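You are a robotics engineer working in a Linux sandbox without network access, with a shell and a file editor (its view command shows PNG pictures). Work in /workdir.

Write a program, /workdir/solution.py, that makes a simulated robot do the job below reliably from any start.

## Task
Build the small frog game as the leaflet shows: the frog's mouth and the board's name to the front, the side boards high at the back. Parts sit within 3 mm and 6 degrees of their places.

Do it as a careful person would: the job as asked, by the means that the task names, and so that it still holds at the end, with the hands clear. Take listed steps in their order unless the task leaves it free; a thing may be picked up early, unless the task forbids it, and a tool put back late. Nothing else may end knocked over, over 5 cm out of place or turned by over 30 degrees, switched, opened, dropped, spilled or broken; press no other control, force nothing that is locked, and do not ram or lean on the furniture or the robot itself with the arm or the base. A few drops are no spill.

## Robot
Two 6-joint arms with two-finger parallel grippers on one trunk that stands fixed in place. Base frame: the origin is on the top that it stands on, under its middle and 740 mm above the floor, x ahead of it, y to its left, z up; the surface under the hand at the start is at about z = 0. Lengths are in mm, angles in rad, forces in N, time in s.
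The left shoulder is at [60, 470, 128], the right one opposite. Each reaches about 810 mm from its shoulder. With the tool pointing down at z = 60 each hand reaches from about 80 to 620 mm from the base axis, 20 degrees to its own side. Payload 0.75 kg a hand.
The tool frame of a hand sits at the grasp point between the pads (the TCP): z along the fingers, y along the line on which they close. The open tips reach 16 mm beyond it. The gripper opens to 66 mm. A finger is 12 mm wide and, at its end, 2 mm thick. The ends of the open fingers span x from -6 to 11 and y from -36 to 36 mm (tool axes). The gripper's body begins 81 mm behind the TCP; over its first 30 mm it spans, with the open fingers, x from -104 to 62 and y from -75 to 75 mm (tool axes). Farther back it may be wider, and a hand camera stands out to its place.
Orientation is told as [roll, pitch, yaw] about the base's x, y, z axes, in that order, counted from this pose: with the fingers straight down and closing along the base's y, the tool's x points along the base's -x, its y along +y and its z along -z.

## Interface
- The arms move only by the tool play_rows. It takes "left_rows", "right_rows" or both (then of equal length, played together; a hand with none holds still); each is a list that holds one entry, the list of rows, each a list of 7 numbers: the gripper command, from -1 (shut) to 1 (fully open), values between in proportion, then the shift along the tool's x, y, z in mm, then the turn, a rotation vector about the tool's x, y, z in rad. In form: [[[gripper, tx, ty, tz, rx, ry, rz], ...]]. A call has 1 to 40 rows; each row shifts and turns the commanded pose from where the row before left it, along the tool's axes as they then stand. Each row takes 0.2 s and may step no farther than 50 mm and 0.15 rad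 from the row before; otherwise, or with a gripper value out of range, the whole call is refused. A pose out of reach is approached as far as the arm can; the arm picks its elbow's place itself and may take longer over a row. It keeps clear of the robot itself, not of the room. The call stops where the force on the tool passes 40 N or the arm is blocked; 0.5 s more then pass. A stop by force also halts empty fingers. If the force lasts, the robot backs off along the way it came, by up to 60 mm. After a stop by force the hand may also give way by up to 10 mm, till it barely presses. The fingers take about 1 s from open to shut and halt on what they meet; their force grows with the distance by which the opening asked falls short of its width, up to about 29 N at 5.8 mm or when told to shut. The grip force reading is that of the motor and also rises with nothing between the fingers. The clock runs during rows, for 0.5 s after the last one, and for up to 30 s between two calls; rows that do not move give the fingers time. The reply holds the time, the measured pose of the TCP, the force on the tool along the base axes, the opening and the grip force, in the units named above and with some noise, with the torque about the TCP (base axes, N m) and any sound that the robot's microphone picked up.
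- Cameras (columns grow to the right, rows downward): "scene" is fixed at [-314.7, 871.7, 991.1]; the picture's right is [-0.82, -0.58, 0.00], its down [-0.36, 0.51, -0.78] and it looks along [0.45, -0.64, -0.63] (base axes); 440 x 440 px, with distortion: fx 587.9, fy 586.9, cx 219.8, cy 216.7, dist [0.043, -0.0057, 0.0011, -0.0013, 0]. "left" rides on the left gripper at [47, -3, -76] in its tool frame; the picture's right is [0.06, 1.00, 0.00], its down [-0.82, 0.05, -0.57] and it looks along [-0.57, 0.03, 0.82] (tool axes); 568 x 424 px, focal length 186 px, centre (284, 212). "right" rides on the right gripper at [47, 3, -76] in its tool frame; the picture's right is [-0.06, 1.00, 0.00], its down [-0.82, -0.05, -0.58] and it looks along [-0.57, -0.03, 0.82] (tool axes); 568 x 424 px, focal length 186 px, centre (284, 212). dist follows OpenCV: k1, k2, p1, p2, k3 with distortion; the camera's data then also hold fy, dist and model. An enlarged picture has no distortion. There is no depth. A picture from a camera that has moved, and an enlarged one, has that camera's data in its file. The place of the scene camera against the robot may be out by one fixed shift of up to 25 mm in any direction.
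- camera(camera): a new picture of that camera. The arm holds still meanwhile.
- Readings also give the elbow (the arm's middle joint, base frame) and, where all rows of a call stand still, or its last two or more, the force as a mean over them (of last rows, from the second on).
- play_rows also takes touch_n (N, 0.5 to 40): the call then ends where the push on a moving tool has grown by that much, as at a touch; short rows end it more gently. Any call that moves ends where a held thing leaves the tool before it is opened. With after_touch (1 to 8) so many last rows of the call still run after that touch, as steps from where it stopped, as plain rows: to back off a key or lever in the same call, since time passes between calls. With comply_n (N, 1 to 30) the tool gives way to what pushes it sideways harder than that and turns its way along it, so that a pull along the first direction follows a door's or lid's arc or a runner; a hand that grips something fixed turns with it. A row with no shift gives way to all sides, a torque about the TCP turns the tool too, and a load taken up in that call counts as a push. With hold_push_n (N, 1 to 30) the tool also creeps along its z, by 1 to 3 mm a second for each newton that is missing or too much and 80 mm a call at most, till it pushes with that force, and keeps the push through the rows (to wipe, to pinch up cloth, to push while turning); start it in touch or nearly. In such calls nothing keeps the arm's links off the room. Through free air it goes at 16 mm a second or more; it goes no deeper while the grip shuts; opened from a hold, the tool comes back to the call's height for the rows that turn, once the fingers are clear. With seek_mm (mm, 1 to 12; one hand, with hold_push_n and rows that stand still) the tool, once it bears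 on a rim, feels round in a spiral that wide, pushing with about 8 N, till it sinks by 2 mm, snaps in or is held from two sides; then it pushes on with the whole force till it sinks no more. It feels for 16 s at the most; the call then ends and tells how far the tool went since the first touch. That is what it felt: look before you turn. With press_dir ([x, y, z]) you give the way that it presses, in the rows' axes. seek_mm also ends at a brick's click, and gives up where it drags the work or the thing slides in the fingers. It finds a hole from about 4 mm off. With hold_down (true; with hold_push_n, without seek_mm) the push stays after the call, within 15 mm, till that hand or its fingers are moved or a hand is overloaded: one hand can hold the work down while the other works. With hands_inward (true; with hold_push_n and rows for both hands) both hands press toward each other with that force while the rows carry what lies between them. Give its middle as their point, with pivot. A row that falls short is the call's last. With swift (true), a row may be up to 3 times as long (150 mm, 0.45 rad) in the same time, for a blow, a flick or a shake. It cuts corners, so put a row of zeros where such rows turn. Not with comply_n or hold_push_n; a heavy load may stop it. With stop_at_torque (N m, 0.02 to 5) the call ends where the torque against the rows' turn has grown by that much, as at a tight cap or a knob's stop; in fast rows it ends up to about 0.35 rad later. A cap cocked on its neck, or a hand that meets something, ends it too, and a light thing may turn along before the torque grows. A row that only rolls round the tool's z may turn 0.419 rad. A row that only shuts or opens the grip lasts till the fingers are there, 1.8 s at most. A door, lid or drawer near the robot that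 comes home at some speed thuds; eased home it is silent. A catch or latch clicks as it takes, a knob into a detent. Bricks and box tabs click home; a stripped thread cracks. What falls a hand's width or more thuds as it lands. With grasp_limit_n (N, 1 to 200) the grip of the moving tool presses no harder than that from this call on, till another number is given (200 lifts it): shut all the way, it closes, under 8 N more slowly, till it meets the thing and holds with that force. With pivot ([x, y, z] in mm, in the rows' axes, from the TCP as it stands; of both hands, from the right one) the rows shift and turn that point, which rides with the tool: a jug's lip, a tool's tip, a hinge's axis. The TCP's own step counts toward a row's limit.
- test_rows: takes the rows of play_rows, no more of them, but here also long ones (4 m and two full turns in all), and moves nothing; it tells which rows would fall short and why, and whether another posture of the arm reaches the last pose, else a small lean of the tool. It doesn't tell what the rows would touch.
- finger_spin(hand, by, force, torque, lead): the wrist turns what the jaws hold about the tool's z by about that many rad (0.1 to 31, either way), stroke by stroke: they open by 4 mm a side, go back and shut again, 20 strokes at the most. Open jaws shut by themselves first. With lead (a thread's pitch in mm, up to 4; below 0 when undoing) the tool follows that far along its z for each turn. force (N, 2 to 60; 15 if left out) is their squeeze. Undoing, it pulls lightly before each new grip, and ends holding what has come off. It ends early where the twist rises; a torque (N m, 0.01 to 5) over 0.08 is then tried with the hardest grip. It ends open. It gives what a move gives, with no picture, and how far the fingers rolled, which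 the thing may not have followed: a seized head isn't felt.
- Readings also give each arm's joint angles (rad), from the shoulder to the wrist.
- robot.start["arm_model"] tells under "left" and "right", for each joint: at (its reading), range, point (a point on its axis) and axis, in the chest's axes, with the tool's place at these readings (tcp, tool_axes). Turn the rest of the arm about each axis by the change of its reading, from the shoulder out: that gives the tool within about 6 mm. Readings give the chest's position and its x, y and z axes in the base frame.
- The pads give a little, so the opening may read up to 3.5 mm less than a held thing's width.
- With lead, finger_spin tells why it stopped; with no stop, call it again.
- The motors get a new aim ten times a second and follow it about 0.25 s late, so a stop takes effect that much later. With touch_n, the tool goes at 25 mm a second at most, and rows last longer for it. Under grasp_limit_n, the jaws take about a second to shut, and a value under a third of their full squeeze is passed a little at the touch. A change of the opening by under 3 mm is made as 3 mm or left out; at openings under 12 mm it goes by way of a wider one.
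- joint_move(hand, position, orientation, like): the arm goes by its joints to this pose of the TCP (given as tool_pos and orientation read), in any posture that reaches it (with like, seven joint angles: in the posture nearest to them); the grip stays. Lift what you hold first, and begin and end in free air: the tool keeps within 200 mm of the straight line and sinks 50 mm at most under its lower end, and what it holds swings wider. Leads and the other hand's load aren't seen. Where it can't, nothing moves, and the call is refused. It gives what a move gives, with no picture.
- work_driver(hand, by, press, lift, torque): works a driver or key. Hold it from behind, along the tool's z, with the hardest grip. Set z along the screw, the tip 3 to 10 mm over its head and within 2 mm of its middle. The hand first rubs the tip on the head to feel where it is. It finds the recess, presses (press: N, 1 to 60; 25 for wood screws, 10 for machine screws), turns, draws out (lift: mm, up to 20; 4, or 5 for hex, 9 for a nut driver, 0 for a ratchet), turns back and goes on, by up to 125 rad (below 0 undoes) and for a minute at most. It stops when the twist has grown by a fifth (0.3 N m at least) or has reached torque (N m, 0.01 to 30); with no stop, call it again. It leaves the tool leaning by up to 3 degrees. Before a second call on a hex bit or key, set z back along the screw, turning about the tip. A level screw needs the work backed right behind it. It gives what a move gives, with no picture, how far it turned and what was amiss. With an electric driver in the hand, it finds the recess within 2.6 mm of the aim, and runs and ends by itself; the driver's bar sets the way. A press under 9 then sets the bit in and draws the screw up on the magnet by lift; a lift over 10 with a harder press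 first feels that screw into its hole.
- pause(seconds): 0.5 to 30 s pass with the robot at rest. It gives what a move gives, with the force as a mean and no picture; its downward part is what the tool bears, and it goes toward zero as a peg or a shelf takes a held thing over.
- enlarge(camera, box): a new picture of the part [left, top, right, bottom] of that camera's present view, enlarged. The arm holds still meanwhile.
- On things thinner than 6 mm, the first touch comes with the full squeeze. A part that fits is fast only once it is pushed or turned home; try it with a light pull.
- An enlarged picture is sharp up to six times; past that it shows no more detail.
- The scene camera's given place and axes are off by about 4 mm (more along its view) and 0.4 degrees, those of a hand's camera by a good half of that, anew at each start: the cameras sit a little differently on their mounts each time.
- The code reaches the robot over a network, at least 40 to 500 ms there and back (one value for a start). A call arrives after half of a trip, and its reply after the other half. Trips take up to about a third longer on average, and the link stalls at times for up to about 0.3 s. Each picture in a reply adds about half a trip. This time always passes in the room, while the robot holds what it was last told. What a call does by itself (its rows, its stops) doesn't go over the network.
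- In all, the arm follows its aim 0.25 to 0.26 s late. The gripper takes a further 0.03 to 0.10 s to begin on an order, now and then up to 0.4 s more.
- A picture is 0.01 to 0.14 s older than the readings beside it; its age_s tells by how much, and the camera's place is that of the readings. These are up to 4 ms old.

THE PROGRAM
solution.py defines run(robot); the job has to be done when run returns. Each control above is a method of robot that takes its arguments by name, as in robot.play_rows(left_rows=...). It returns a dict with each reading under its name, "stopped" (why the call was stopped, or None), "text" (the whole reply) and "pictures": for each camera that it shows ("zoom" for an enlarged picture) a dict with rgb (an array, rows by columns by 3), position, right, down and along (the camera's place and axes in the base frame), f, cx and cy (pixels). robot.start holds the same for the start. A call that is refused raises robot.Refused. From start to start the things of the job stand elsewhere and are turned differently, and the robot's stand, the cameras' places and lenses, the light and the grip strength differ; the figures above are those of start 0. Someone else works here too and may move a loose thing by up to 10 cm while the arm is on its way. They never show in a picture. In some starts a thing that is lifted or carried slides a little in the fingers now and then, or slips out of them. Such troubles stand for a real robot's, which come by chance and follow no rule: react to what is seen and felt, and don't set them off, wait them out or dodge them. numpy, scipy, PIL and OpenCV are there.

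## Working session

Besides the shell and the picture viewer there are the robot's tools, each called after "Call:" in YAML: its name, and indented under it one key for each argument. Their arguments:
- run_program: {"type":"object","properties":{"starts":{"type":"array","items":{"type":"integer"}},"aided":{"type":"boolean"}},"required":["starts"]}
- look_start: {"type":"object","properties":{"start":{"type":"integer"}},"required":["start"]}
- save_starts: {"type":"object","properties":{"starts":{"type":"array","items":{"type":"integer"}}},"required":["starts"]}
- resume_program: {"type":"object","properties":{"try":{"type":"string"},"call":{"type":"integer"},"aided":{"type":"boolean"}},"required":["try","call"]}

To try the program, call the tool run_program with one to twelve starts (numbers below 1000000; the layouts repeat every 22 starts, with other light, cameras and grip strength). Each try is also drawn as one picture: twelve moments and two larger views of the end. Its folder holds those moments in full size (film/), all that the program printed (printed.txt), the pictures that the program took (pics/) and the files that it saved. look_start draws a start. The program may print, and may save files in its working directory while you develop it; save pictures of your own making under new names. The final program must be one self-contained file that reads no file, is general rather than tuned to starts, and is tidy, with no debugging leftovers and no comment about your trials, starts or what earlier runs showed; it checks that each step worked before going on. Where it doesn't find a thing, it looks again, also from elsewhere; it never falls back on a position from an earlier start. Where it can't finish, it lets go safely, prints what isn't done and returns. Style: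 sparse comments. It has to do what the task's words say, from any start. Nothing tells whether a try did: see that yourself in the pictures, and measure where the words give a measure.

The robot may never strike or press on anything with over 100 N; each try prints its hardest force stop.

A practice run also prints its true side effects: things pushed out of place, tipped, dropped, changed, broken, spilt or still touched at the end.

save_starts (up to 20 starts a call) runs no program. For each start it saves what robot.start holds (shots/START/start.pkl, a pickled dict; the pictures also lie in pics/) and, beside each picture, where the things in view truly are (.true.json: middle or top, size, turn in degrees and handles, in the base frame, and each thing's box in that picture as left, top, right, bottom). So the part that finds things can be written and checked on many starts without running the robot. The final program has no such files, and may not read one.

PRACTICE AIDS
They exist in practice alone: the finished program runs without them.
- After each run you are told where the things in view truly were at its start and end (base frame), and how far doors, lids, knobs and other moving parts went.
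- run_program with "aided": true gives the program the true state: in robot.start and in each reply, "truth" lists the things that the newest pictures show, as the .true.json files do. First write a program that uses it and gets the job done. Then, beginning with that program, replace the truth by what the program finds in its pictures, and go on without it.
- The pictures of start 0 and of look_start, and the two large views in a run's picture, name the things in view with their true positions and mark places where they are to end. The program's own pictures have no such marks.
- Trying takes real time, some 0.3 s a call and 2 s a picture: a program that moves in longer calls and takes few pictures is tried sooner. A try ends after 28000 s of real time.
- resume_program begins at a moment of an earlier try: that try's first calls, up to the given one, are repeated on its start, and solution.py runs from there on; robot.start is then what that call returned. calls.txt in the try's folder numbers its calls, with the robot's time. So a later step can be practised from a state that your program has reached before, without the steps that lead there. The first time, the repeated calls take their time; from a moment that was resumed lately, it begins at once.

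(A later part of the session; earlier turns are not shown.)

Call:
run_program:
  starts: [66,68,69,72,73,75,77,78,79,82,83,85]
  aided: true

```text
start 66: the program ran to its end; ended at 1256 s after 618 calls; force stops 0; side effects: none; picture: runs/042_start66/film.png
truly, at the start (base frame, mm): frog game box middle [247.0, 73.0, 44.0], turned -83.0 degrees; grooved corner post middle [391.0, -274.0, 35.0], turned 93.0 degrees; grooved corner post middle [294.0, -349.0, 35.0], turned -101.0 degrees; grooved corner post middle [347.0, -326.0, 35.0], turned 46.0 degrees; grooved corner post middle [49.0, -306.0, 35.0], turned -89.0 degrees; green name board middle [311.0, 398.0, 60.0], turned 20.0 degrees; red side board middle [328.0, 353.0, 40.0], turned 20.0 degrees; red side board middle [344.0, 308.0, 40.0], turned 20.0 degrees; green iron frog middle [303.0, -185.0, 30.0], turned -58.0 degrees; black mill stand middle [467.0, -374.0, 22.0], turned 150.0 degrees; brass paddle wheel middle [477.0, -235.0, 15.0], turned -145.0 degrees; black iron bridge middle [170.0, -218.0, 19.0], turned 119.0 degrees; black iron bridge middle [165.0, -360.0, 19.0], turned 20.0 degrees; wooden board holder middle [328.0, 353.0, 10.0], turned -70.0 degrees
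truly, at the end (base frame, mm): frog game box middle [247.0, 73.0, 44.0], turned -83.0 degrees; grooved corner post middle [146.0, -83.0, 105.0], turned 95.0 degrees; grooved corner post middle [381.0, -55.0, 105.0], turned 5.0 degrees; grooved corner post middle [347.0, 229.0, 105.0], turned -79.0 degrees; grooved corner post middle [112.0, 201.0, 105.0], turned -173.0 degrees; green name board middle [365.0, 86.0, 124.0], turned -83.0 degrees; red side board middle [229.0, 214.0, 104.0], turned 6.0 degrees; red side board middle [263.0, -69.0, 104.0], turned 7.0 degrees; green iron frog middle [255.0, 75.0, 100.0], turned -83.0 degrees; black mill stand middle [182.0, 65.0, 92.0], turned -83.0 degrees; brass paddle wheel middle [181.0, 66.0, 103.0], turned -83.0 degrees; black iron bridge middle [176.0, 157.0, 89.0], turned 97.0 degrees; black iron bridge middle [198.0, -25.0, 89.0], turned -83.0 degrees; wooden board holder middle [327.0, 353.0, 10.0], turned -70.0 degrees
the frog won't go in
the frog has shifted in the hand
the frog game is built
calls 618 pics 194 real 1664 cpu 185

start 68: the program ran to its end; ended at 1143 s after 533 calls; force stops 0; side effects: none; picture: runs/042_start68/film.png
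truly, at the start (base frame, mm): frog game box middle [347.0, 50.0, 44.0], turned -91.0 degrees; grooved corner post middle [451.0, -190.0, 35.0], turned -124.0 degrees; grooved corner post middle [107.0, -227.0, 35.0], turned 47.0 degrees; grooved corner post middle [295.0, -276.0, 35.0], turned 41.0 degrees; grooved corner post middle [451.0, -267.0, 35.0], turned 22.0 degrees; green name board middle [299.0, 413.0, 60.0], turned -15.0 degrees; red side board middle [287.0, 366.0, 40.0], turned -15.0 degrees; red side board middle [275.0, 320.0, 40.0], turned -15.0 degrees; green iron frog middle [292.0, -178.0, 30.0], turned -77.0 degrees; black mill stand middle [334.0, -423.0, 22.0], turned 5.0 degrees; brass paddle wheel middle [172.0, -361.0, 15.0], turned 105.0 degrees; black iron bridge middle [386.0, -309.0, 19.0], turned -142.0 degrees; black iron bridge middle [142.0, -66.0, 19.0], turned 114.0 degrees; frog game leaflet middle [652.0, 120.0, 133.0], turned -87.0 degrees; wooden board holder middle [287.0, 366.0, 10.0], turned -105.0 degrees
truly, at the end (base frame, mm): frog game box middle [347.0, 50.0, 44.0], turned -91.0 degrees; grooved corner post middle [228.0, -92.0, 105.0], turned 88.0 degrees; grooved corner post middle [467.0, 191.0, 105.0], turned 90.0 degrees; grooved corner post middle [464.0, -94.0, 105.0], turned 88.0 degrees; grooved corner post middle [231.0, 195.0, 105.0], turned -1.0 degrees; green name board middle [465.0, 48.0, 124.0], turned -91.0 degrees; red side board middle [345.0, -92.0, 104.0], turned 0.0 degrees; red side board middle [348.0, 193.0, 104.0], turned -1.0 degrees; green iron frog middle [355.0, 49.0, 100.0], turned -91.0 degrees; black mill stand middle [282.0, 50.0, 92.0], turned 89.0 degrees; brass paddle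 wheel middle [281.0, 50.0, 103.0], turned -91.0 degrees; black iron bridge middle [287.0, -41.0, 89.0], turned -91.0 degrees; black iron bridge middle [289.0, 143.0, 89.0], turned 90.0 degrees; wooden board holder middle [287.0, 368.0, 10.0], turned -105.0 degrees
the post has shifted in the hand
the frog game is built
calls 533 pics 165 real 1489 cpu 143

start 69: the program ran to its end; ended at 1266 s after 613 calls; force stops 0; side effects: none; picture: runs/042_start69/film.png
truly, at the start (base frame, mm): frog game box middle [273.0, 43.0, 44.0], turned -85.0 degrees; grooved corner post middle [197.0, -290.0, 35.0], turned -144.0 degrees; grooved corner post middle [263.0, -316.0, 35.0], turned -144.0 degrees; grooved corner post middle [320.0, -393.0, 35.0], turned 98.0 degrees; grooved corner post middle [374.0, -258.0, 35.0], turned -175.0 degrees; green name board middle [235.0, 356.0, 60.0], turned 0.0 degrees; red side board middle [234.0, 308.0, 40.0], turned 0.0 degrees; red side board middle [234.0, 260.0, 40.0], turned 0.0 degrees; green iron frog middle [59.0, -122.0, 30.0], turned -65.0 degrees; black mill stand middle [1.0, -284.0, 22.0], turned -51.0 degrees; brass paddle wheel middle [248.0, -453.0, 15.0], turned -160.0 degrees; black iron bridge middle [174.0, -384.0, 19.0], turned -12.0 degrees; black iron bridge middle [212.0, -225.0, 19.0], turned 178.0 degrees; wooden board holder middle [234.0, 308.0, 10.0], turned -90.0 degrees
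truly, at the end (base frame, mm): frog game box middle [273.0, 43.0, 44.0], turned -85.0 degrees; grooved corner post middle [143.0, 175.0, 105.0], turned 5.0 degrees; grooved corner post middle [403.0, -89.0, 105.0], turned 5.0 degrees; grooved corner post middle [168.0, -109.0, 105.0], turned 97.0 degrees; grooved corner post middle [378.0, 195.0, 105.0], turned 94.0 degrees; green name board middle [390.0, 53.0, 124.0], turned -85.0 degrees; red side board middle [260.0, 186.0, 104.0], turned 5.0 degrees; red side board middle [286.0, -99.0, 104.0], turned 5.0 degrees; green iron frog middle [282.0, 44.0, 100.0], turned -85.0 degrees; black mill stand middle [208.0, 37.0, 92.0], turned 95.0 degrees; brass paddle wheel middle [207.0, 38.0, 103.0], turned 95.0 degrees; black iron bridge middle [221.0, -54.0, 89.0], turned -86.0 degrees; black iron bridge middle [205.0, 129.0, 89.0], turned -85.0 degrees; wooden board holder middle [234.0, 315.0, 10.0], turned -90.0 degrees
the side board has shifted in the hand
the side board has shifted in the hand
the frog game is built
calls 613 pics 184 real 1746 cpu 191

start 72: the program ran to its end; ended at 1166 s after 568 calls; force stops 0; side effects: none; picture: runs/042_start72/film.png
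truly, at the start (base frame, mm): frog game box middle [265.0, -6.0, 44.0], turned 17.0 degrees; grooved corner post middle [396.0, -237.0, 35.0], turned -148.0 degrees; grooved corner post middle [449.0, -216.0, 35.0], turned 76.0 degrees; grooved corner post middle [508.0, -219.0, 35.0], turned 49.0 degrees; grooved corner post middle [456.0, -283.0, 35.0], turned -76.0 degrees; green name board middle [335.0, 354.0, 60.0], turned 8.0 degrees; red side board middle [341.0, 307.0, 40.0], turned 8.0 degrees; red side board middle [348.0, 259.0, 40.0], turned 8.0 degrees; green iron frog middle [244.0, -264.0, 30.0], turned -86.0 degrees; black mill stand middle [318.0, -245.0, 22.0], turned -90.0 degrees; brass paddle wheel middle [140.0, -281.0, 15.0], turned 76.0 degrees; black iron bridge middle [348.0, -458.0, 19.0], turned -132.0 degrees; black iron bridge middle [517.0, -352.0, 19.0], turned -167.0 degrees; frog game leaflet middle [605.0, 47.0, 133.0], turned -82.0 degrees; wooden board holder middle [341.0, 307.0, 10.0], turned -82.0 degrees
truly, at the end (base frame, mm): frog game box middle [265.0, -6.0, 44.0], turned 17.0 degrees; grooved corner post middle [93.0, 65.0, 105.0], turned -164.0 degrees; grooved corner post middle [435.0, -77.0, 105.0], turned 18.0 degrees; grooved corner post middle [161.0, -160.0, 105.0], turned 17.0 degrees; grooved corner post middle [366.0, 149.0, 105.0], turned -73.0 degrees; green name board middle [230.0, 107.0, 124.0], turned 17.0 degrees; red side board middle [126.0, -47.0, 104.0], turned 107.0 degrees; red side board middle [400.0, 36.0, 104.0], turned 107.0 degrees; green iron frog middle [262.0, 1.0, 100.0], turned 17.0 degrees; black mill stand middle [283.0, -69.0, 92.0], turned -163.0 degrees; brass paddle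 wheel middle [283.0, -70.0, 103.0], turned 17.0 degrees; black iron bridge middle [370.0, -37.0, 89.0], turned 17.0 degrees; black iron bridge middle [194.0, -89.0, 89.0], turned -163.0 degrees; wooden board holder middle [341.0, 308.0, 10.0], turned -82.0 degrees
the frog isn't where it was
the side board won't go in
the frog game is built
calls 568 pics 196 real 1784 cpu 183

start 73: the program ran to its end; ended at 1421 s after 693 calls; force stops 0; side effects: none; picture: runs/042_start73/film.png
truly, at the start (base frame, mm): frog game box middle [353.0, 24.0, 44.0], turned -87.0 degrees; grooved corner post middle [451.0, -321.0, 35.0], turned 170.0 degrees; grooved corner post middle [344.0, -472.0, 35.0], turned -29.0 degrees; grooved corner post middle [381.0, -361.0, 35.0], turned -52.0 degrees; grooved corner post middle [363.0, -237.0, 35.0], turned 117.0 degrees; green name board middle [277.0, 363.0, 60.0], turned 7.0 degrees; red side board middle [283.0, 315.0, 40.0], turned 7.0 degrees; red side board middle [289.0, 268.0, 40.0], turned 7.0 degrees; green iron frog middle [238.0, -203.0, 30.0], turned 147.0 degrees; black mill stand middle [269.0, -336.0, 22.0], turned -31.0 degrees; brass paddle wheel middle [596.0, -335.0, 15.0], turned 2.0 degrees; black iron bridge middle [437.0, -230.0, 19.0], turned 155.0 degrees; black iron bridge middle [67.0, -239.0, 19.0], turned 115.0 degrees; wooden board holder middle [283.0, 315.0, 10.0], turned -83.0 degrees
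truly, at the end (base frame, mm): frog game box middle [353.0, 25.0, 44.0], turned -87.0 degrees; grooved corner post middle [228.0, 162.0, 105.0], turned 3.0 degrees; grooved corner post middle [478.0, -111.0, 105.0], turned -177.0 degrees; grooved corner post middle [242.0, -123.0, 105.0], turned 93.0 degrees; grooved corner post middle [464.0, 174.0, 105.0], turned -86.0 degrees; green name board middle [471.0, 31.0, 124.0], turned -87.0 degrees; red side board middle [346.0, 167.0, 104.0], turned 3.0 degrees; red side board middle [361.0, -117.0, 104.0], turned 3.0 degrees; green iron frog middle [361.0, 26.0, 100.0], turned -88.0 degrees; black mill stand middle [288.0, 22.0, 92.0], turned 93.0 degrees; brass paddle wheel middle [287.0, 22.0, 103.0], turned 93.0 degrees; black iron bridge middle [289.0, 114.0, 89.0], turned 92.0 degrees; black iron bridge middle [298.0, -69.0, 89.0], turned 93.0 degrees; wooden board holder middle [283.0, 315.0, 10.0], turned -83.0 degrees
stopped in row 21 (right hand): the held thing left the tool; the commanded pose is now the measured one
the frog has slipped out of the hand
stopped in row 11 (right hand): the held thing left the tool; the commanded pose is now the measured one
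the post has slipped out of the hand
the box isn't where it was
the box isn't where it was
the box isn't where it was
the frog game is built
calls 693 pics 205 real 1856 cpu 195

start 75: the program ran to its end; ended at 1241 s after 600 calls; force stops 0; side effects: none; picture: runs/042_start75/film.png
truly, at the start (base frame, mm): frog game box middle [358.0, -19.0, 44.0], turned -92.0 degrees; grooved corner post middle [506.0, -255.0, 35.0], turned 160.0 degrees; grooved corner post middle [220.0, -390.0, 35.0], turned 109.0 degrees; grooved corner post middle [473.0, -461.0, 35.0], turned -27.0 degrees; grooved corner post middle [363.0, -224.0, 35.0], turned 123.0 degrees; green name board middle [373.0, 344.0, 60.0], turned -27.0 degrees; red side board middle [351.0, 301.0, 40.0], turned -27.0 degrees; red side board middle [329.0, 259.0, 40.0], turned -27.0 degrees; green iron frog middle [276.0, -283.0, 30.0], turned 101.0 degrees; black mill stand middle [123.0, -103.0, 22.0], turned 60.0 degrees; brass paddle wheel middle [427.0, -283.0, 15.0], turned 84.0 degrees; black iron bridge middle [530.0, -347.0, 19.0], turned 175.0 degrees; black iron bridge middle [388.0, -367.0, 19.0], turned -35.0 degrees; wooden board holder middle [351.0, 301.0, 10.0], turned -117.0 degrees; frog game leaflet middle [636.0, 15.0, 133.0], turned -83.0 degrees
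truly, at the end (base frame, mm): frog game box middle [358.0, -19.0, 44.0], turned -92.0 degrees; grooved corner post middle [236.0, -159.0, 105.0], turned 90.0 degrees; grooved corner post middle [481.0, 120.0, 105.0], turned 178.0 degrees; grooved corner post middle [245.0, 127.0, 105.0], turned 87.0 degrees; green name board middle [476.0, -23.0, 124.0], turned -92.0 degrees; red side board middle [353.0, -161.0, 104.0], turned -2.0 degrees; red side board middle [363.0, 122.0, 104.0], turned -2.0 degrees; green iron frog middle [367.0, -20.0, 100.0], turned -92.0 degrees; black mill stand middle [293.0, -18.0, 92.0], turned -92.0 degrees; brass paddle wheel middle [292.0, -18.0, 103.0], turned -92.0 degrees; black iron bridge middle [296.0, -110.0, 89.0], turned -92.0 degrees; black iron bridge middle [301.0, 75.0, 89.0], turned -91.0 degrees; wooden board holder middle [351.0, 301.0, 10.0], turned -117.0 degrees
the box isn't where it was
the side board won't go in
the frog game is built
calls 600 pics 196 real 2006 cpu 163

start 77: the program ran to its end; ended at 1896 s after 766 calls; force stops 0; side effects: none; picture: runs/042_start77/film.png
truly, at the start (base frame, mm): frog game box middle [350.0, 27.0, 44.0], turned -89.0 degrees; grooved corner post middle [383.0, -247.0, 35.0], turned -81.0 degrees; grooved corner post middle [448.0, -182.0, 35.0], turned -114.0 degrees; grooved corner post middle [472.0, -317.0, 35.0], turned 30.0 degrees; grooved corner post middle [118.0, -315.0, 35.0], turned -145.0 degrees; green name board middle [296.0, 353.0, 60.0], turned -3.0 degrees; red side board middle [294.0, 305.0, 40.0], turned -3.0 degrees; red side board middle [292.0, 257.0, 40.0], turned -3.0 degrees; green iron frog middle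 [238.0, -201.0, 30.0], turned -112.0 degrees; black mill stand middle [590.0, -359.0, 22.0], turned 60.0 degrees; brass paddle wheel middle [88.0, -252.0, 15.0], turned -167.0 degrees; black iron bridge middle [312.0, -420.0, 19.0], turned 25.0 degrees; black iron bridge middle [255.0, -336.0, 19.0], turned -158.0 degrees; frog game leaflet middle [619.0, 65.0, 133.0], turned -94.0 degrees; wooden board holder middle [294.0, 305.0, 10.0], turned -93.0 degrees
truly, at the end (base frame, mm): frog game box middle [351.0, 26.0, 44.0], turned -89.0 degrees; grooved corner post middle [230.0, 167.0, 105.0], turned -90.0 degrees; grooved corner post middle [471.0, -114.0, 105.0], turned 180.0 degrees; grooved corner post middle [466.0, 171.0, 105.0], turned -177.0 degrees; grooved corner post middle [235.0, -118.0, 105.0], turned -179.0 degrees; green name board middle [468.0, 29.0, 124.0], turned -89.0 degrees; red side board middle [352.0, -115.0, 104.0], turned 1.0 degrees; red side board middle [348.0, 168.0, 104.0], turned 1.0 degrees; green iron frog middle [359.0, 26.0, 100.0], turned -89.0 degrees; black mill stand middle [285.0, 26.0, 92.0], turned 91.0 degrees; brass paddle wheel middle [284.0, 26.0, 103.0], turned -89.0 degrees; black iron bridge middle [289.0, 118.0, 89.0], turned -89.0 degrees; black iron bridge middle [292.0, -66.0, 89.0], turned -89.0 degrees; wooden board holder middle [294.0, 305.0, 10.0], turned -93.0 degrees
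not found: name board
the frog won't go in
the name board won't go in
the name board won't go in
the name board has shifted in the hand
the frog game is built
calls 766 pics 242 real 2725 cpu 267

start 78: the program ran to its end; ended at 1280 s after 614 calls; force stops 0; side effects: none; picture: runs/042_start78/film.png
truly, at the start (base frame, mm): frog game box middle [315.0, 30.0, 44.0], turned -87.0 degrees; grooved corner post middle [197.0, -476.0, 35.0], turned -96.0 degrees; grooved corner post middle [245.0, -252.0, 35.0], turned -16.0 degrees; grooved corner post middle [502.0, -271.0, 35.0], turned -84.0 degrees; grooved corner post middle [232.0, -394.0, 35.0], turned 159.0 degrees; green name board middle [248.0, 358.0, 60.0], turned 5.0 degrees; red side board middle [252.0, 311.0, 40.0], turned 5.0 degrees; red side board middle [256.0, 263.0, 40.0], turned 5.0 degrees; green iron frog middle [370.0, -198.0, 30.0], turned 74.0 degrees; black mill stand middle [339.0, -447.0, 22.0], turned -145.0 degrees; brass paddle wheel middle [416.0, -351.0, 15.0], turned -19.0 degrees; black iron bridge middle [548.0, -207.0, 19.0], turned -93.0 degrees; frog game leaflet middle [619.0, 80.0, 133.0], turned -81.0 degrees; wooden board holder middle [252.0, 311.0, 10.0], turned -85.0 degrees
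truly, at the end (base frame, mm): frog game box middle [315.0, 30.0, 44.0], turned -87.0 degrees; grooved corner post middle [204.0, -118.0, 105.0], turned 90.0 degrees; grooved corner post middle [426.0, 179.0, 105.0], turned -86.0 degrees; grooved corner post middle [190.0, 167.0, 105.0], turned -88.0 degrees; grooved corner post middle [440.0, -107.0, 105.0], turned 3.0 degrees; green name board middle [434.0, 35.0, 124.0], turned -87.0 degrees; red side board middle [308.0, 172.0, 104.0], turned 3.0 degrees; red side board middle [324.0, -113.0, 104.0], turned 3.0 degrees; green iron frog middle [324.0, 30.0, 100.0], turned -87.0 degrees; black mill stand middle [249.0, 27.0, 92.0], turned 93.0 degrees; brass paddle wheel middle [249.0, 27.0, 103.0], turned 93.0 degrees; black iron bridge middle [260.0, -64.0, 89.0], turned -87.0 degrees; black iron bridge middle [250.0, 120.0, 89.0], turned 93.0 degrees; wooden board holder middle [252.0, 311.0, 10.0], turned -85.0 degrees
the bridge has shifted in the hand
the side board has shifted in the hand
the frog game is built
calls 614 pics 185 real 1640 cpu 153

start 79: the program ran to its end; ended at 1537 s after 648 calls; force stops 0; side effects: none; picture: runs/042_start79/film.png
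truly, at the start (base frame, mm): frog game box middle [355.0, 11.0, 44.0], turned -92.0 degrees; grooved corner post middle [228.0, -310.0, 35.0], turned -127.0 degrees; grooved corner post middle [444.0, -277.0, 35.0], turned 171.0 degrees; grooved corner post middle [426.0, -185.0, 35.0], turned 110.0 degrees; grooved corner post middle [472.0, -357.0, 35.0], turned 38.0 degrees; green name board middle [365.0, 352.0, 60.0], turned -9.0 degrees; red side board middle [358.0, 304.0, 40.0], turned -9.0 degrees; red side board middle [350.0, 257.0, 40.0], turned -9.0 degrees; green iron frog middle [175.0, -220.0, 30.0], turned 74.0 degrees; black mill stand middle [316.0, -227.0, 22.0], turned -74.0 degrees; brass paddle wheel middle [552.0, -400.0, 15.0], turned -65.0 degrees; black iron bridge middle [105.0, 16.0, 19.0], turned -80.0 degrees; black iron bridge middle [234.0, -413.0, 19.0], turned -107.0 degrees; frog game leaflet middle [619.0, -37.0, 133.0], turned -89.0 degrees; wooden board holder middle [358.0, 304.0, 10.0], turned -99.0 degrees
truly, at the end (base frame, mm): frog game box middle [355.0, 11.0, 44.0], turned -92.0 degrees; grooved corner post middle [242.0, 157.0, 105.0], turned -4.0 degrees; grooved corner post middle [469.0, -136.0, 105.0], turned 83.0 degrees; grooved corner post middle [232.0, -128.0, 105.0], turned 1.0 degrees; grooved corner post middle [478.0, 150.0, 105.0], turned 86.0 degrees; green name board middle [474.0, 7.0, 124.0], turned -92.0 degrees; red side board middle [359.0, 153.0, 104.0], turned -2.0 degrees; red side board middle [350.0, -131.0, 104.0], turned -2.0 degrees; green iron frog middle [363.0, 10.0, 100.0], turned -92.0 degrees; black mill stand middle [290.0, 14.0, 92.0], turned -92.0 degrees; brass paddle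 wheel middle [289.0, 15.0, 103.0], turned -92.0 degrees; black iron bridge middle [299.0, 105.0, 89.0], turned -92.0 degrees; black iron bridge middle [292.0, -79.0, 89.0], turned -91.0 degrees; wooden board holder middle [358.0, 305.0, 10.0], turned -99.0 degrees
the bridge has shifted in the hand
the side board won't go in
the frog game is built
calls 648 pics 204 real 2260 cpu 163

start 82: the program ran to its end; ended at 2130 s after 888 calls; force stops 0; side effects: none; picture: runs/042_start82/film.png
truly, at the start (base frame, mm): frog game box middle [306.0, 82.0, 44.0], turned -5.0 degrees; grooved corner post middle [123.0, -127.0, 35.0], turned 104.0 degrees; grooved corner post middle [95.0, -205.0, 35.0], turned 171.0 degrees; grooved corner post middle [547.0, -263.0, 35.0], turned -164.0 degrees; grooved corner post middle [559.0, -203.0, 35.0], turned 133.0 degrees; green name board middle [350.0, 393.0, 60.0], turned -19.0 degrees; red side board middle [334.0, 348.0, 40.0], turned -19.0 degrees; red side board middle [319.0, 302.0, 40.0], turned -19.0 degrees; green iron frog middle [257.0, -134.0, 30.0], turned -171.0 degrees; black mill stand middle [395.0, -171.0, 22.0], turned -156.0 degrees; brass paddle wheel middle [389.0, -263.0, 15.0], turned 38.0 degrees; black iron bridge middle [115.0, -267.0, 19.0], turned -154.0 degrees; black iron bridge middle [320.0, -347.0, 19.0], turned 83.0 degrees; frog game leaflet middle [605.0, 65.0, 133.0], turned -90.0 degrees; wooden board holder middle [334.0, 348.0, 10.0], turned -109.0 degrees
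truly, at the end (base frame, mm): frog game box middle [306.0, 82.0, 44.0], turned -5.0 degrees; grooved corner post middle [458.0, 188.0, 105.0], turned 84.0 degrees; grooved corner post middle [153.0, -23.0, 105.0], turned -4.0 degrees; grooved corner post middle [173.0, 212.0, 105.0], turned 175.0 degrees; grooved corner post middle [438.0, -48.0, 105.0], turned -5.0 degrees; green name board middle [315.0, 200.0, 124.0], turned -5.0 degrees; red side board middle [448.0, 71.0, 104.0], turned 85.0 degrees; red side board middle [163.0, 94.0, 104.0], turned 85.0 degrees; green iron frog middle [306.0, 91.0, 100.0], turned -5.0 degrees; black mill stand middle [300.0, 17.0, 92.0], turned -5.0 degrees; brass paddle wheel middle [301.0, 16.0, 103.0], turned 175.0 degrees; black iron bridge middle [209.0, 30.0, 89.0], turned -5.0 degrees; black iron bridge middle [393.0, 14.0, 89.0], turned 175.0 degrees; wooden board holder middle [334.0, 346.0, 10.0], turned -109.0 degrees
the post doesn't sit right
the side board won't go in
the post doesn't sit right
the post won't go in
the post has shifted in the hand
the post doesn't sit right
the post has moved
the frog game is built
calls 888 pics 266 real 2894 cpu 242

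start 83: the program ran to its end; ended at 1318 s after 650 calls; force stops 0; side effects: none; picture: runs/042_start83/film.png
truly, at the start (base frame, mm): frog game box middle [327.0, 29.0, 44.0], turned -172.0 degrees; grooved corner post middle [293.0, -449.0, 35.0], turned -138.0 degrees; grooved corner post middle [365.0, -211.0, 35.0], turned 17.0 degrees; grooved corner post middle [247.0, -163.0, 35.0], turned 159.0 degrees; grooved corner post middle [226.0, -309.0, 35.0], turned 135.0 degrees; green name board middle [345.0, 360.0, 60.0], turned -1.0 degrees; red side board middle [345.0, 312.0, 40.0], turned -1.0 degrees; red side board middle [344.0, 264.0, 40.0], turned -1.0 degrees; green iron frog middle [220.0, -239.0, 30.0], turned -1.0 degrees; black mill stand middle [349.0, -365.0, 22.0], turned 171.0 degrees; brass paddle wheel middle [369.0, -460.0, 15.0], turned -53.0 degrees; black iron bridge middle [502.0, -415.0, 19.0], turned -13.0 degrees; black iron bridge middle [114.0, -207.0, 19.0], turned -60.0 degrees; frog game leaflet middle [639.0, 51.0, 133.0], turned -89.0 degrees; wooden board holder middle [345.0, 312.0, 10.0], turned -91.0 degrees
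truly, at the end (base frame, mm): frog game box middle [327.0, 29.0, 44.0], turned -172.0 degrees; grooved corner post middle [168.0, 127.0, 105.0], turned 96.0 degrees; grooved corner post middle [484.0, -68.0, 105.0], turned -79.0 degrees; grooved corner post middle [201.0, -108.0, 105.0], turned -79.0 degrees; grooved corner post middle [452.0, 166.0, 105.0], turned -82.0 degrees; green name board middle [342.0, -88.0, 124.0], turned -172.0 degrees; red side board middle [183.0, 10.0, 104.0], turned -82.0 degrees; red side board middle [467.0, 50.0, 104.0], turned -82.0 degrees; green iron frog middle [328.0, 21.0, 100.0], turned -172.0 degrees; black mill stand middle [318.0, 94.0, 92.0], turned -172.0 degrees; brass paddle wheel middle [315.0, 94.0, 103.0], turned -172.0 degrees; black iron bridge middle [228.0, 76.0, 89.0], turned -172.0 degrees; black iron bridge middle [410.0, 101.0, 89.0], turned 7.0 degrees; wooden board holder middle [345.0, 314.0, 10.0], turned -90.0 degrees
the frog isn't where it was
the side board won't go in
the frog game is built
calls 650 pics 205 real 1945 cpu 183

start 85: the program ran to its end; ended at 1152 s after 537 calls; force stops 0; side effects: none; picture: runs/042_start85/film.png
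truly, at the start (base frame, mm): frog game box middle [226.0, 53.0, 44.0], turned 3.0 degrees; grooved corner post middle [3.0, -168.0, 35.0], turned 172.0 degrees; grooved corner post middle [190.0, -196.0, 35.0], turned 112.0 degrees; grooved corner post middle [284.0, -354.0, 35.0], turned 40.0 degrees; grooved corner post middle [381.0, -215.0, 35.0], turned -111.0 degrees; green name board middle [387.0, 370.0, 60.0], turned -27.0 degrees; red side board middle [365.0, 328.0, 40.0], turned -27.0 degrees; red side board middle [343.0, 285.0, 40.0], turned -27.0 degrees; green iron frog middle [109.0, -153.0, 30.0], turned -61.0 degrees; black mill stand middle [261.0, -251.0, 22.0], turned 71.0 degrees; brass paddle wheel middle [485.0, -231.0, 15.0], turned -84.0 degrees; black iron bridge middle [407.0, -280.0, 19.0], turned -5.0 degrees; black iron bridge middle [166.0, -252.0, 19.0], turned 165.0 degrees; frog game leaflet middle [595.0, 49.0, 133.0], turned -94.0 degrees; wooden board holder middle [365.0, 328.0, 10.0], turned -117.0 degrees
truly, at the end (base frame, mm): frog game box middle [226.0, 53.0, 44.0], turned 3.0 degrees; grooved corner post middle [364.0, 178.0, 105.0], turned 180.0 degrees; grooved corner post middle [90.0, -71.0, 105.0], turned -88.0 degrees; grooved corner post middle [375.0, -58.0, 105.0], turned 2.0 degrees; grooved corner post middle [78.0, 165.0, 105.0], turned 3.0 degrees; green name board middle [220.0, 171.0, 124.0], turned 3.0 degrees; red side board middle [369.0, 59.0, 104.0], turned 93.0 degrees; red side board middle [84.0, 48.0, 104.0], turned 93.0 degrees; green iron frog middle [226.0, 61.0, 100.0], turned 3.0 degrees; black mill stand middle [229.0, -12.0, 92.0], turned 3.0 degrees; brass paddle wheel middle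 [230.0, -13.0, 103.0], turned 3.0 degrees; black iron bridge middle [322.0, -2.0, 89.0], turned -177.0 degrees; black iron bridge middle [137.0, -10.0, 89.0], turned 3.0 degrees; wooden board holder middle [365.0, 328.0, 10.0], turned -117.0 degrees
the frog has shifted in the hand
stopped in row 6 (right hand): the held thing left the tool; the commanded pose is now the measured one
the frog has slipped out of the hand
the post has shifted in the hand
the frog game is built
calls 537 pics 172 real 1610 cpu 148
```

```bash
cd /workdir; python dev/check.py 042; for r in runs/042_*; do echo "== $r"; grep -E "TROUBLE|LEAFLET" $r/log.txt | cut -c1-110; grep -E "inspected paddle" $r/log.txt | tail -1 | cut -c1-130; done
```

```text
042_start66 12 parts; worst shift wheel 1.7; yaw post 4; tilt wheel 3 | po1.3 po0.7 po0.4 po0.6 na1.6 si1.1 si1.4 fr1.6 st0.5 wh1.7 br0.2 br0.9
042_start68 12 parts; worst shift post 1.8; yaw post -1; tilt wheel 2 | po1.8 po0.5 po1.8 po0.5 na0.1 si1.1 si1.5 fr1.3 st1.1 wh1.5 br1.6 br0.4
042_start69 12 parts; worst shift frog 2.1; yaw post 2; tilt wheel 88 | po0.2 po0.2 po0.7 po0.7 na0.6 si0.8 si0.7 fr2.1 st0.4 wh1.4 br0.3 br0.5
042_start72 12 parts; worst shift side 2.4; yaw post -1; tilt wheel 3 | po0.7 po1.3 po1.9 po1.3 na0.5 si2.4 si1.8 fr1.0 st1.3 wh2.1 br0.7 br1.4
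042_start73 12 parts; worst shift frog 1.2; yaw post 1; tilt wheel 3 | po0.5 po0.7 po1.2 po0.6 na0.2 si0.9 si1.0 fr1.2 st0.4 wh1.2 br0.8 br1.0
042_start75 12 parts; worst shift frog 2.1; yaw post -4; tilt wheel 3 | po1.1 po1.5 po0.2 po1.0 na0.1 si0.9 si1.9 fr2.1 st1.3 wh1.6 br1.6 br0.3
042_start77 12 parts; worst shift side 2.5; yaw post 2; tilt wheel 2 | po0.5 po1.0 po0.5 po1.2 na1.4 si2.5 si1.1 fr1.0 st1.5 wh2.3 br1.1 br1.2
042_start78 12 parts; worst shift frog 2.0; yaw post -3; tilt wheel 3 | po1.2 po0.6 po0.5 po0.5 na1.7 si0.9 si1.5 fr2.0 st1.2 wh1.2 br1.0 br1.3
042_start79 12 parts; worst shift wheel 2.0; yaw post -5; tilt wheel 2 | po1.0 po1.1 po0.2 po0.2 na1.1 si1.3 si0.9 fr1.3 st0.7 wh2.0 br0.8 br0.2
042_start82 12 parts; worst shift frog 2.1; yaw post -1; tilt wheel 3 | po1.2 po0.3 po0.8 po0.2 na1.4 si1.5 si0.7 fr2.1 st0.4 wh1.4 br0.3 br0.6
042_start83 12 parts; worst shift wheel 3.0; yaw post 3; tilt wheel 3 | po1.4 po1.0 po0.9 po0.3 na1.4 si2.6 si1.9 fr1.1 st0.6 wh3.0 br0.6 br0.3
042_start85 12 parts; worst shift side 2.6; yaw post -3; tilt wheel 3 | po1.4 po1.5 po0.6 po1.9 na0.2 si1.5 si2.6 fr1.1 st0.4 wh1.2 br1.0 br1.8
== runs/042_start66
[25] LEAFLET ['[-4.1  5.6  1.3] [-0.2  0.   1. ]']
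[118] TROUBLE the frog won't go in t 346
[124] TROUBLE the frog has shifted in the hand t 350
[617]  inspected paddle wheel off 0.5 turned -3.1 [([181.0, 66.0, 103.0], -83.0, 3)]
== runs/042_start68
[25] LEAFLET ['[5.1 4.9 2.1] [-0.1 -0.1 -0.8]']
[258] TROUBLE the post has shifted in the hand t 558
[532]  inspected paddle wheel off 0.4 turned 1.2 [([281.0, 50.0, 103.0], -91.0, 2)]
== runs/042_start69
[25] LEAFLET ['[-2.8 -1.1  1. ] [-0.1  0.1  0. ]']
[410] TROUBLE the side board has shifted in the hand t 841
[447] TROUBLE the side board has shifted in the hand t 919
[612]  inspected paddle wheel off -0.6 turned 1.4 [([207.0, 38.0, 103.0], 95.0, 88)]
== runs/042_start72
[25] LEAFLET ['[7.5 4.7 0.7] [-0.2  0.2 -1.4]']
[96] TROUBLE the frog isn't where it was t 306
[437] TROUBLE the side board won't go in t 892
[567]  inspected paddle wheel off -0.9 turned 4.3 [([283.0, -70.0, 103.0], 17.0, 3)]
== runs/042_start73
[25] LEAFLET ['[-6.3 -1.6  2.7] [-0.1 -0.   1.2]']
[80] TROUBLE stopped in row 21 (right hand): the held thing left the tool; the commanded pose is now the measu
[294] TROUBLE stopped in row 11 (right hand): the held thing left the tool; the commanded pose is now the meas
[317] TROUBLE the box isn't where it was t 655
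[333] TROUBLE the box isn't where it was t 695
[345] TROUBLE the box isn't where it was t 732
[692]  inspected paddle wheel off 0.4 turned -3.6 [([287.0, 22.0, 103.0], 93.0, 3)]
== runs/042_start75
[25] LEAFLET ['[2.7 0.1 1.2] [-0.2 -0.   0.6]']
[244] TROUBLE the box isn't where it was t 559
[457] TROUBLE the side board won't go in t 967
[599]  inspected paddle wheel off 0.5 turned 2.0 [([292.0, -18.0, 103.0], -92.0, 3)]
== runs/042_start77
[25] LEAFLET ['[ 2.7 11.9  2.1] [-0.1  0.1  1.1]']
[111] TROUBLE not found: name board t 353
[162] TROUBLE the frog won't go in t 487
[470] TROUBLE the name board won't go in t 1234
[532] TROUBLE the name board won't go in t 1367
[542] TROUBLE the name board has shifted in the hand t 1383
[765]  inspected paddle wheel off 1.3 turned -2.4 [([284.0, 26.0, 103.0], -89.0, 2)]
== runs/042_start78
[25] LEAFLET ['[-4.1  0.5  1.3] [-0.1  0.2  0.9]']
[161] TROUBLE the bridge has shifted in the hand t 379
[432] TROUBLE the side board has shifted in the hand t 904
[613]  inspected paddle wheel off 0.6 turned 1.5 [([249.0, 27.0, 103.0], 93.0, 3)]
== runs/042_start79
[25] LEAFLET ['[6.6 2.8 2.1] [-0.2  0.1 -1. ]']
[192] TROUBLE the bridge has shifted in the hand t 487
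[489] TROUBLE the side board won't go in t 1173
[647]  inspected paddle wheel off 1.6 turned -1.7 [([289.0, 15.0, 103.0], -92.0, 2)]
== runs/042_start82
[25] LEAFLET ['[ 1.  -4.1  1.9] [-0.1 -0.2 -0.4]']
[257] TROUBLE the post doesn't sit right t 670
[475] TROUBLE the side board won't go in t 1157
[597] TROUBLE the post doesn't sit right t 1451
[678] TROUBLE the post won't go in t 1656
[684] TROUBLE the post has shifted in the hand t 1661
[736] TROUBLE the post doesn't sit right t 1775
[772] TROUBLE the post has moved t 1867
[887]  inspected paddle wheel off -0.6 turned -2.5 [([301.0, 16.0, 103.0], 175.0, 3)]
== runs/042_start83
[25] LEAFLET ['[-3.4  4.   1.7] [-0.2 -0.   0.4]']
[74] TROUBLE the frog isn't where it was t 256
[488] TROUBLE the side board won't go in t 1032
[649]  inspected paddle wheel off -1.5 turned -3.1 [([315.0, 94.0, 103.0], -172.0, 3)]
== runs/042_start85
[25] LEAFLET ['[-0.3  5.5  2.5] [-0.1  0.1 -0.8]']
[70] TROUBLE the frog has shifted in the hand t 226
[74] TROUBLE stopped in row 6 (right hand): the held thing left the tool; the commanded pose is now the measur
[272] TROUBLE the post has shifted in the hand t 595
[536]  inspected paddle wheel off -1.0 turned 3.3 [([230.0, -13.0, 103.0], 3.0, 3)]
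```

```bash
cd /workdir; grep -vE "travel|settle|grip|sight_box|tile|lead " runs/042_start82/log.txt | awk -F'[][]' '$2>=238 && $2<=275 || $2>=440 && $2<=620' | cut -c1-175
```

```text
[238]   lower 11 at [-1.3 -4.2 17.6] [-1.   0.5 -0.2] F [-1.9  1.4 13.1] w 24.8
[239]   circle 11 at [-1.5 -3.1 17.5] [-1.1  0.6 -0.1] F [-0.4  4.4 11. ] w 24.8
[240]   circle 11 at [-0.1 -2.5 16.9] [-1.3  0.4 -0.3] F [ 0.6  4.8 12.5] w 24.8
[241]   circle 11 at [-1.1 -0.9 16.4] [-1.4  0.6 -0.2] F [-0.2  5.6 14. ] w 24.8
[242]   circle 11 at [-0.9 -0.3 15.1] [-1.3  0.9 -0.4] F [ 1.   4.3 13.5] w 24.8
[243]   circle 11 at [ 2.3  0.5 13.5] [-1.2  0.4 -0.1] F [ 0.2  6.5 12.1] w 24.8
[244]   lower -4 at [ 0.8 -5.1 11.5] [-2.7  1.  -0.4] F [ 1.1  7.4 25.5] w 24.8
[245]   circle -4 at [ 1.5 -2.1  9.6] [-1.8  1.   0.3] F [ 2.   8.9 18.2] w 24.8
[246]   circle -4 at [ 1.1  8.2 -3.4] [-0.1  0.2 -0.1] F [0.6 1.5 0.1] w 24.8
[251]   #82 inspect post share 0.38 n 310 moved [ 4.   6.3 -0.8] [ 1.2 -3.4  0.1] | vs truth [ 90.3 -34.   69.2] [ 2.1 -3.  30.4]
[251]   #83 inspect post share 0.40 n 328 moved [3.4 8.7 4.3] [ 4.2 -3.4  0.2] | vs truth [ 88.6 -32.2  78.3] [ 5.  -2.2 30.5]
[254]   #85 inspect post share 0.21 n 274 moved [-8.4  3.   1.9] [-4.3  0.1  1.2] 
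[254]   #86 inspect post share 0.25 n 277 moved [-8.1  5.9  4.3] [ 0.2  0.6 -0.9] 
[257]   #88 inspect post share 0.39 n 299 moved [ 4.1  6.3 -2. ] [ 1.  -4.   0.2] | vs truth [ 90.4 -34.   68. ] [ 2.  -3.6 30.6]
[257]   #89 inspect post share 0.17 n 248 moved [ 8.6 -4.7  6.2] [ 0.5 -2.3 -0. ] 
[257] TROUBLE the post doesn't sit right t 670
[261] SCAN [170.6 213.9  70. ] ['post']
[267]     ADMIT post share 0.94 n 337 fill 0.81 [114.2 152.   13.1] | vs truth [30.8  7.  13.1] [  9.1 -89.3   9.3]
[267] PLAN post right from [ 547.1 -259.1    0.3] to [202.8 -19.4  70. ] tilt 0 cost 10.8 stop lean 0 t 691
[270]   #93 sight_standing post share 0.94 n 195 moved [-0.7 -0.4  0.5] [ 0.   0.2 -0.5] | vs truth [0.5 3.3 0.8] [-0.1 -0.1 -0. ]
[440]   #138 sight_held side board share 0.83 n 230 moved [0.  0.2 0.6] [ 0.4  0.1 -0.2] | vs truth [2.9 3.3 0.3] [ 0.7 -0.   0. ]
[443]   circle 63 at [ 1.4 -1.1 67.1] [-0.1  0.1  0.1] F [ 4.3 -2.9  0.5] w 4.9
[444]   circle 63 at [ 1.  -1.2 61.2] [-0.2  0.   0.4] F [ 4.  -3.8  0.6] w 4.9
[445]   lower 51 at [ 0.7 -1.  51.7] [-0.2  0.1  0.4] F [ 2.  -1.3  0.2] w 4.9
[447]   #139 sight_held side board share 0.82 n 200 moved [-0.5  1.4 -0.4] [-0.1 -0.   0. ] | vs truth [3.1 1.7 0.2] [-0.3  0.1 -0.2]
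[448]   lower 39 at [ 0.4 -1.  43.3] [-0.3  0.2 -0. ] F [ 0.3 -0.4  1.1] w 4.9
[449]   circle 39 at [ 1.1 -1.1 43.2] [-0.4  0.2  0.2] F [ 3.5 -1.8  0.5] w 4.9
[450]   circle 39 at [ 0.3 -0.5 39.2] [-0.4  0.2  0.3] F [ 3.3 -2.3  0.4] w 4.9
[451]   lower 27 at [ 0.1 -0.9 32.2] [-0.6  0.1  0.3] F [ 1.2 -0.4  1.7] w 4.9
[452]   circle 27 at [ 0.4 -0.2 26. ] [-0.4  0.4  0.3] F [ 2.5 -0.1 -2.1] w 4.9
[453]   circle 15 at [-1.  -1.  21.6] [-0.4  0.5  0.2] F [ 4.  -2.4  0.7] w 4.9
[455]   #140 sight_held side board share 0.94 n 174 moved [7.9 2.2 1.1] [ 0.4  0.3 -0. ] | vs truth [10.7  2.7  2.6] [-0.1  0.9  0.5]
[456]   lower 15 at [ 5.3 -0.9 35.4] [-0.2  0.1  0.4] F [-3.7  4.1 -2.1] w 4.9
[457]   circle 15 at [ 6.4 -1.8 19.6] [-0.3 -0.1  0.5] F [2.9 2.1 2.3] w 4.9
[458]   lower 15 at [ 6.6 -1.8 17.2] [-0.3 -0.1  0.6] F [0.7 3.9 3.3] w 4.9
[459]   lower 3 at [ 7.5 -3.   9. ] [-0.5  0.1  0.5] F [-0.4  5.1  3.4] w 4.9
[461]   #141 sight_held side board share 0.86 n 163 moved [4.7 2.3 2.4] [ 0.7  2.9 -0.5] | vs truth [15.9  2.8  8.4] [0.2 3.  0.4]
[462]   lower 3 at [11.  -2.3 33.9] [-0.1 -0.2  0.5] F [-5.5  6.4 -2.1] w 4.9
[463]   circle 3 at [12.  -3.2 20.3] [-0.2 -0.   0.4] F [1.8 3.5 4.3] w 4.9
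[464]   lower 3 at [12.1 -4.3 12. ] [-0.4 -0.   0.5] F [-1.4  6.3  5. ] w 5.2
[466]   #142 sight_held side board share 0.78 n 180 moved [0.6 2.3 1.6] [ 0.6  6.5 -0.9] | vs truth [16.2  2.8 13.6] [0.1 6.5 0.9]
[466]   #143 sight_held side board share 0.78 n 181 moved [ 0.4  2.5 11.5] [ 0.6  6.6 -0.9] | vs truth [16.1  2.8 13.5] [0.1 6.6 0.9]
[466]   #144 sight_held side board share 0.55 n 183 moved [-13.6  -2.3   1.8] [-0.5 12.4 -0.9] | vs truth [29.2  3.1 13.7] [  19.4    0.5 -178. ]
[467]   lower 3 at [13.4 -1.7 34.3] [-0.  -0.3  0.2] F [-5.3  7.4 -2.2] w 4.9
[468]   circle 3 at [14.7 -3.7 21.3] [ 0.  -0.3  0.4] F [1.3 3.2 3.7] w 5.2
[469]   lower 3 at [15.  -4.2 11.4] [-0.2 -0.2  0.6] F [-2.   6.8  9.2] w 5.2
[471]   #145 sight_held side board share 0.77 n 169 moved [0.9 2.4 2.9] [ 0.9  6.5 -1.2] | vs truth [20.4  4.2 14.3] [0.6 6.3 0.8]
[471]   #146 sight_held side board share 0.79 n 169 moved [ 0.9  2.7 12.8] [ 0.8  6.6 -1.2] | vs truth [20.3  4.2 14.2] [0.6 6.4 0.8]
[471]   #147 sight_held side board share 0.45 n 139 moved [ 2.2  2.6 -2.6] [-1.1 12.8 -0.3] | vs truth [17.4 -1.   8.8] [  20.1    1.8 -177.2]
[472]   lower 3 at [16.6 -1.4 33.8] [ 0.5 -0.4  0.2] F [-6.6 10.4 -3. ] w 5.2
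[473]   circle 3 at [18.5 -4.6 19.3] [ 0.1 -0.6  0.6] F [0.6 2.9 1.8] w 5.6
[474]   lower 3 at [18.1 -5.  12.3] [-0.2 -0.4  0.8] F [-1.6  6.1 10.8] w 5.6
[474]   BLOCKED
[475] TROUBLE the side board won't go in t 1157
[478] PLAN side board left from [451.2  88.8 160.9] to [320.   0. 200.] tilt 3 cost 25.1 handover t 1161
[483]   #148 sight_held side board share 0.68 n 237 moved [-18.   -4.   -6.3] [-3.5 -3.2  2.8] | vs truth [-9.3 -1.2 35.6] [-2.1 19.7  0.8]
[483]   #149 sight_held side board share 0.68 n 230 moved [-17.1  -5.2   2.2] [-0.9 -2.2  1.2] | vs truth [-5.3 -2.8 33.1] [ 0.1 20.7 -1.3]
[483]   #150 sight_held side board share 0.35 n 231 moved [15.3 -0.  -4.1] [-0.2  1.2 -0.5] | vs truth [-5.8  2.6 36.6] [ 33.2  -1.3 173.6]
[493] PLAN side board right from [322.3 -18.2 201.7] to [320. -60. 200.] tilt 20 cost 12.9 handover t 1214
[497]   #151 sight_held side board share 0.86 n 224 moved [-3.  -0.6  4.7] [-1.1  0.1 -0.4] | vs truth [-10.7   0.3  42.5] [-1.3 23.   0. ]
[508] PLAN side board left from [321.  -60.5 203.4] to [445.9  73.   70. ] tilt 38 cost 1.0  t 1247
[514]   #154 sight_held side board share 0.81 n 226 moved [-2.2 -1.1  2.4] [-0.2  0.  -0.7] | vs truth [3.5 1.9 0.1] [-0.4  0.2 -0.3]
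[518]   #156 sight_held side board share 0.87 n 211 moved [ 0.1 -0.1 -0.3] [-0.2  0.1 -0.1] | vs truth [3.8 2.2 0.7] [ 0.1 -0.2 -0.1]
[521]   circle 63 at [ 0.5 -1.2 68.2] [-0.3  0.   0.1] F [ 2.9 -4.4  1.7] w 4.9
[522]   circle 63 at [ 0.7 -0.8 60.4] [-0.2 -0.1  0.2] F [ 4.4 -3.6  0.4] w 4.9
[523]   lower 51 at [ 0.6 -1.1 53.8] [-0.2 -0.1  0.2] F [ 0.1 -0.4  0.2] w 4.9
[525]   #157 sight_held side board share 0.85 n 175 moved [-0.5  0.8 -0.5] [-1.  -0.3  0.3] | vs truth [2.9 0.9 0.3] [-1.2 -0.4 -0.1]
[526]   lower 39 at [ 1.  -0.7 41. ] [-0.2 -0.2  0.1] F [ 0.6 -0.8  0.3] w 4.9
[527]   lower 27 at [ 1.  -1.2 30.5] [-0.4 -0.   0.3] F [ 2.3 -0.7  0.8] w 4.9
[528]   circle 15 at [ 0.5 -1.3 15.6] [-0.3 -0.   0.3] F [ 5.4 -4.1  0. ] w 4.9
[529]   lower 3 at [ 0.6 -1.6  6. ] [-0.4 -0.   0.1] F [ 0.4 -1.1  0.5] w 4.9
[530]   lower -4 at [-0.2 -2.1  0.1] [-0.5  0.   0. ] F [ 0.6 -1.   0.8] w 4.9
[535]   #159 inspect side board share 0.98 n 112 moved [-0.4 -0.1 -1.5] [0.2 0.3 0.1] | vs truth [ 3.4  2.2 -1.5] [0.2 0.3 0.4]
[535]  inspected side board off -0.0 turned 0.0 [([448.0, 69.0, 104.0], 85.0, 0)]
[535] PLAN side board left from [314.9 303.7   6.9] to [161.   96.2  70. ] tilt 1 cost 3.4  t 1300
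[538]   #160 sight_standing side board share 1.00 n 92 moved [-0.8  0.8 -0.5] [ 0.1  0.1 -0.3] | vs truth [-5.3  1.   0.5] [-0.7 -0.2  0.4]
[549]   #163 sight_held side board share 0.76 n 244 moved [ 0.7 -0.2  1. ] [0.5 0.2 0.1] | vs truth [1.7 2.8 0.7] [0.1 0.2 0.5]
[549]   #164 sight_held side board share 0.75 n 244 moved [ 0.7 -0.2 10.9] [0.6 0.2 0.1] | vs truth [1.7 2.8 0.7] [0.1 0.2 0.5]
[549]   #165 sight_held side board share 0.50 n 234 moved [-0.8  0.3  1. ] [-0.2 -0.1 -0.2] | vs truth [1.8 2.7 0.8] [  -0.2   -0.4 -179.8]
[553]   #167 sight_held side board share 0.81 n 243 moved [ 0.   0.7 -0.2] [ 0.8  0.1 -0.1] | vs truth [1.3 3.3 0.9] [ 1.1 -0.1  0.9]
[556]   circle 63 at [-0.1 -0.7 66.4] [-0.3  0.2  0. ] F [ 1.2 -2.5  0.6] w 4.9
[557]   circle 63 at [ 0.6 -0.1 60.6] [ 0.   0.2 -0.1] F [ 1.7 -2.8 -0.8] w 4.9
[558]   lower 51 at [-0.  -0.7 51.4] [-0.1  0.2 -0. ] F [0.8 0.4 0.4] w 4.9
[560]   #168 sight_held side board share 0.93 n 202 moved [-0.3  2.2 -0.3] [0.3 0.  0.2] | vs truth [0.7 3.4 1. ] [0.2 0.2 0.5]
[561]   lower 39 at [ 0.  -0.1 39.4] [-0.1  0.2 -0.1] F [0.3 0.6 0.1] w 4.9
[562]   lower 27 at [-0.2 -0.  27.2] [-0.1  0.2  0.1] F [ 0.  -0.2  0.6] w 4.9
[563]   circle 15 at [-0.2 -0.8 14.2] [-0.1  0.3  0.2] F [1.  0.4 0.3] w 4.9
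[564]   lower 3 at [ 0.3 -0.2  3. ] [-0.1 -0.   0.2] F [ 0.8 -0.2  1.3] w 4.9
[565]   lower -4 at [-0.7 -0.6  0.4] [-0.1  0.2 -0. ] F [ 0.1  1.5 13.6] w 4.9
[574]   #171 inspect side board share 0.96 n 117 moved [-0.6  0.3  0. ] [-0.5  0.1 -0.2] | vs truth [1.4 2.2 0. ] [-0.5  0.1  0.1]
[574]  inspected side board off -0.0 turned 0.0 [([163.0, 94.0, 104.0], 85.0, 1)]
[577]   #173 inspect frog share 0.84 n 345 moved [-0.6  0.6 -0.7] [ 0.3 -0.1 -0. ] | vs truth [-2.3  0.9 -0.7] [ 0.3 -0.1  0.3]
[577]  inspected frog off -0.0 turned 0.0 [([306.0, 91.0, 100.0], -5.0, 0)]
[578]  inspected mill stand off 0.0 turned 0.0 [([301.0, 18.0, 92.0], -5.0, 0)]
[581]   #175 inspect bridge share 0.85 n 174 moved [ 0.2 -0.2 -0.3] [-0.2  0.2 -0.1] | vs truth [ 2.2 -2.2 -0.3] [-0.2  0.2  0.2]
[581]   #176 inspect bridge share 0.83 n 174 moved [ 0.2 -0.2 -4.3] [-0.2  0.2 -0.1] | vs truth [ 2.2 -2.2 -0.3] [-0.2  0.2  0.2]
[581]  inspected bridge off 0.0 turned 0.0 [([209.0, 30.0, 89.0], -5.0, 0)]
[584]   #178 inspect bridge share 0.90 n 179 moved [-0.6  0.5 -0.3] [-0.1 -0.1 -0.3] | vs truth [ 2.1 -2.4 -0.3] [-0.1 -0.1 -0. ]
[584]  inspected bridge off -0.0 turned 0.0 [([393.0, 14.0, 89.0], 175.0, 0)]
[587]   #180 inspect post share 0.95 n 172 moved [-0.1  0.2 -0. ] [ 0.1 -0.1 -3.8] | vs truth [-2.8  3.1 -0. ] [ 0.1 -0.1  0.5]
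[587]  inspected post off -0.0 turned -3.8 [([458.0, 187.0, 105.0], 81.0, 0)]
[591]   #182 inspect post share 1.00 n 251 moved [-0.3  0.2 -0.4] [ 0.6 -0.   0.9] | vs truth [-1.9  1.6 -0.4] [ 0.6 -0.1  0.2]
[591]  inspected post off -0.0 turned 0.9 [([153.0, -23.0, 105.0], -4.0, 0)]
[594]   #184 inspect post share 0.33 n 249 moved [-9.3  6.5 -1.2] [-1.   1.8  0.9] | vs truth [ 28.4 122.1  68.8] [ -0.8   1.9 -13.8]
[594]   #185 inspect post share 0.42 n 321 moved [ 3.   1.9 17.4] [ 3. -2. -0.] | vs truth [ 39.1 114.5  91.4] [  2.8  -2.4 -14.7]
[597]   #187 inspect post share 0.19 n 184 moved [ 0.5  2.8 -0.3] [-4.4  1.  -0.3] 
[597]   #188 inspect post share 0.26 n 189 moved [ 2.6  2.6 -2.3] [-5.1 -0.9  1.4] 
[597] TROUBLE the post doesn't sit right t 1451
[601] SCAN [436.5 -45.1  70. ] ['post']
[607]     ADMIT post share 0.98 n 344 fill 0.88 [ 385.8 -166.5   13.5] | vs truth [-35.2   2.7  13.5] [ 0.1 89.8 -0. ]
[607] PLAN post right from [ 385.8 -166.5   13.5] to [ 172.5 -119.7   13. ] tilt 0 cost 16.3 stop lean 90 t 1480
[609]   #192 sight_standing post share 0.95 n 255 moved [-0.6  0.5 -0.3] [0.  0.3 3.2] | vs truth [-35.5   3.2  14.1] [ 2.6 90.1  2.5]
[616]   #193 sight_held post share 0.98 n 127 moved [ 0.5  1.4 -0.2] [ 0.  -0.1 -0.9] | vs truth [-36.5  -0.1  13.6] [-1.  90.   0.2]
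[618]   #194 sight_held post share 0.98 n 127 moved [ 0.1 -0.2 -1. ] [ 0.   0.1 -0.9] | vs truth [-37.5   0.4  13.7] [-0.8 89.8 -0.9]
```

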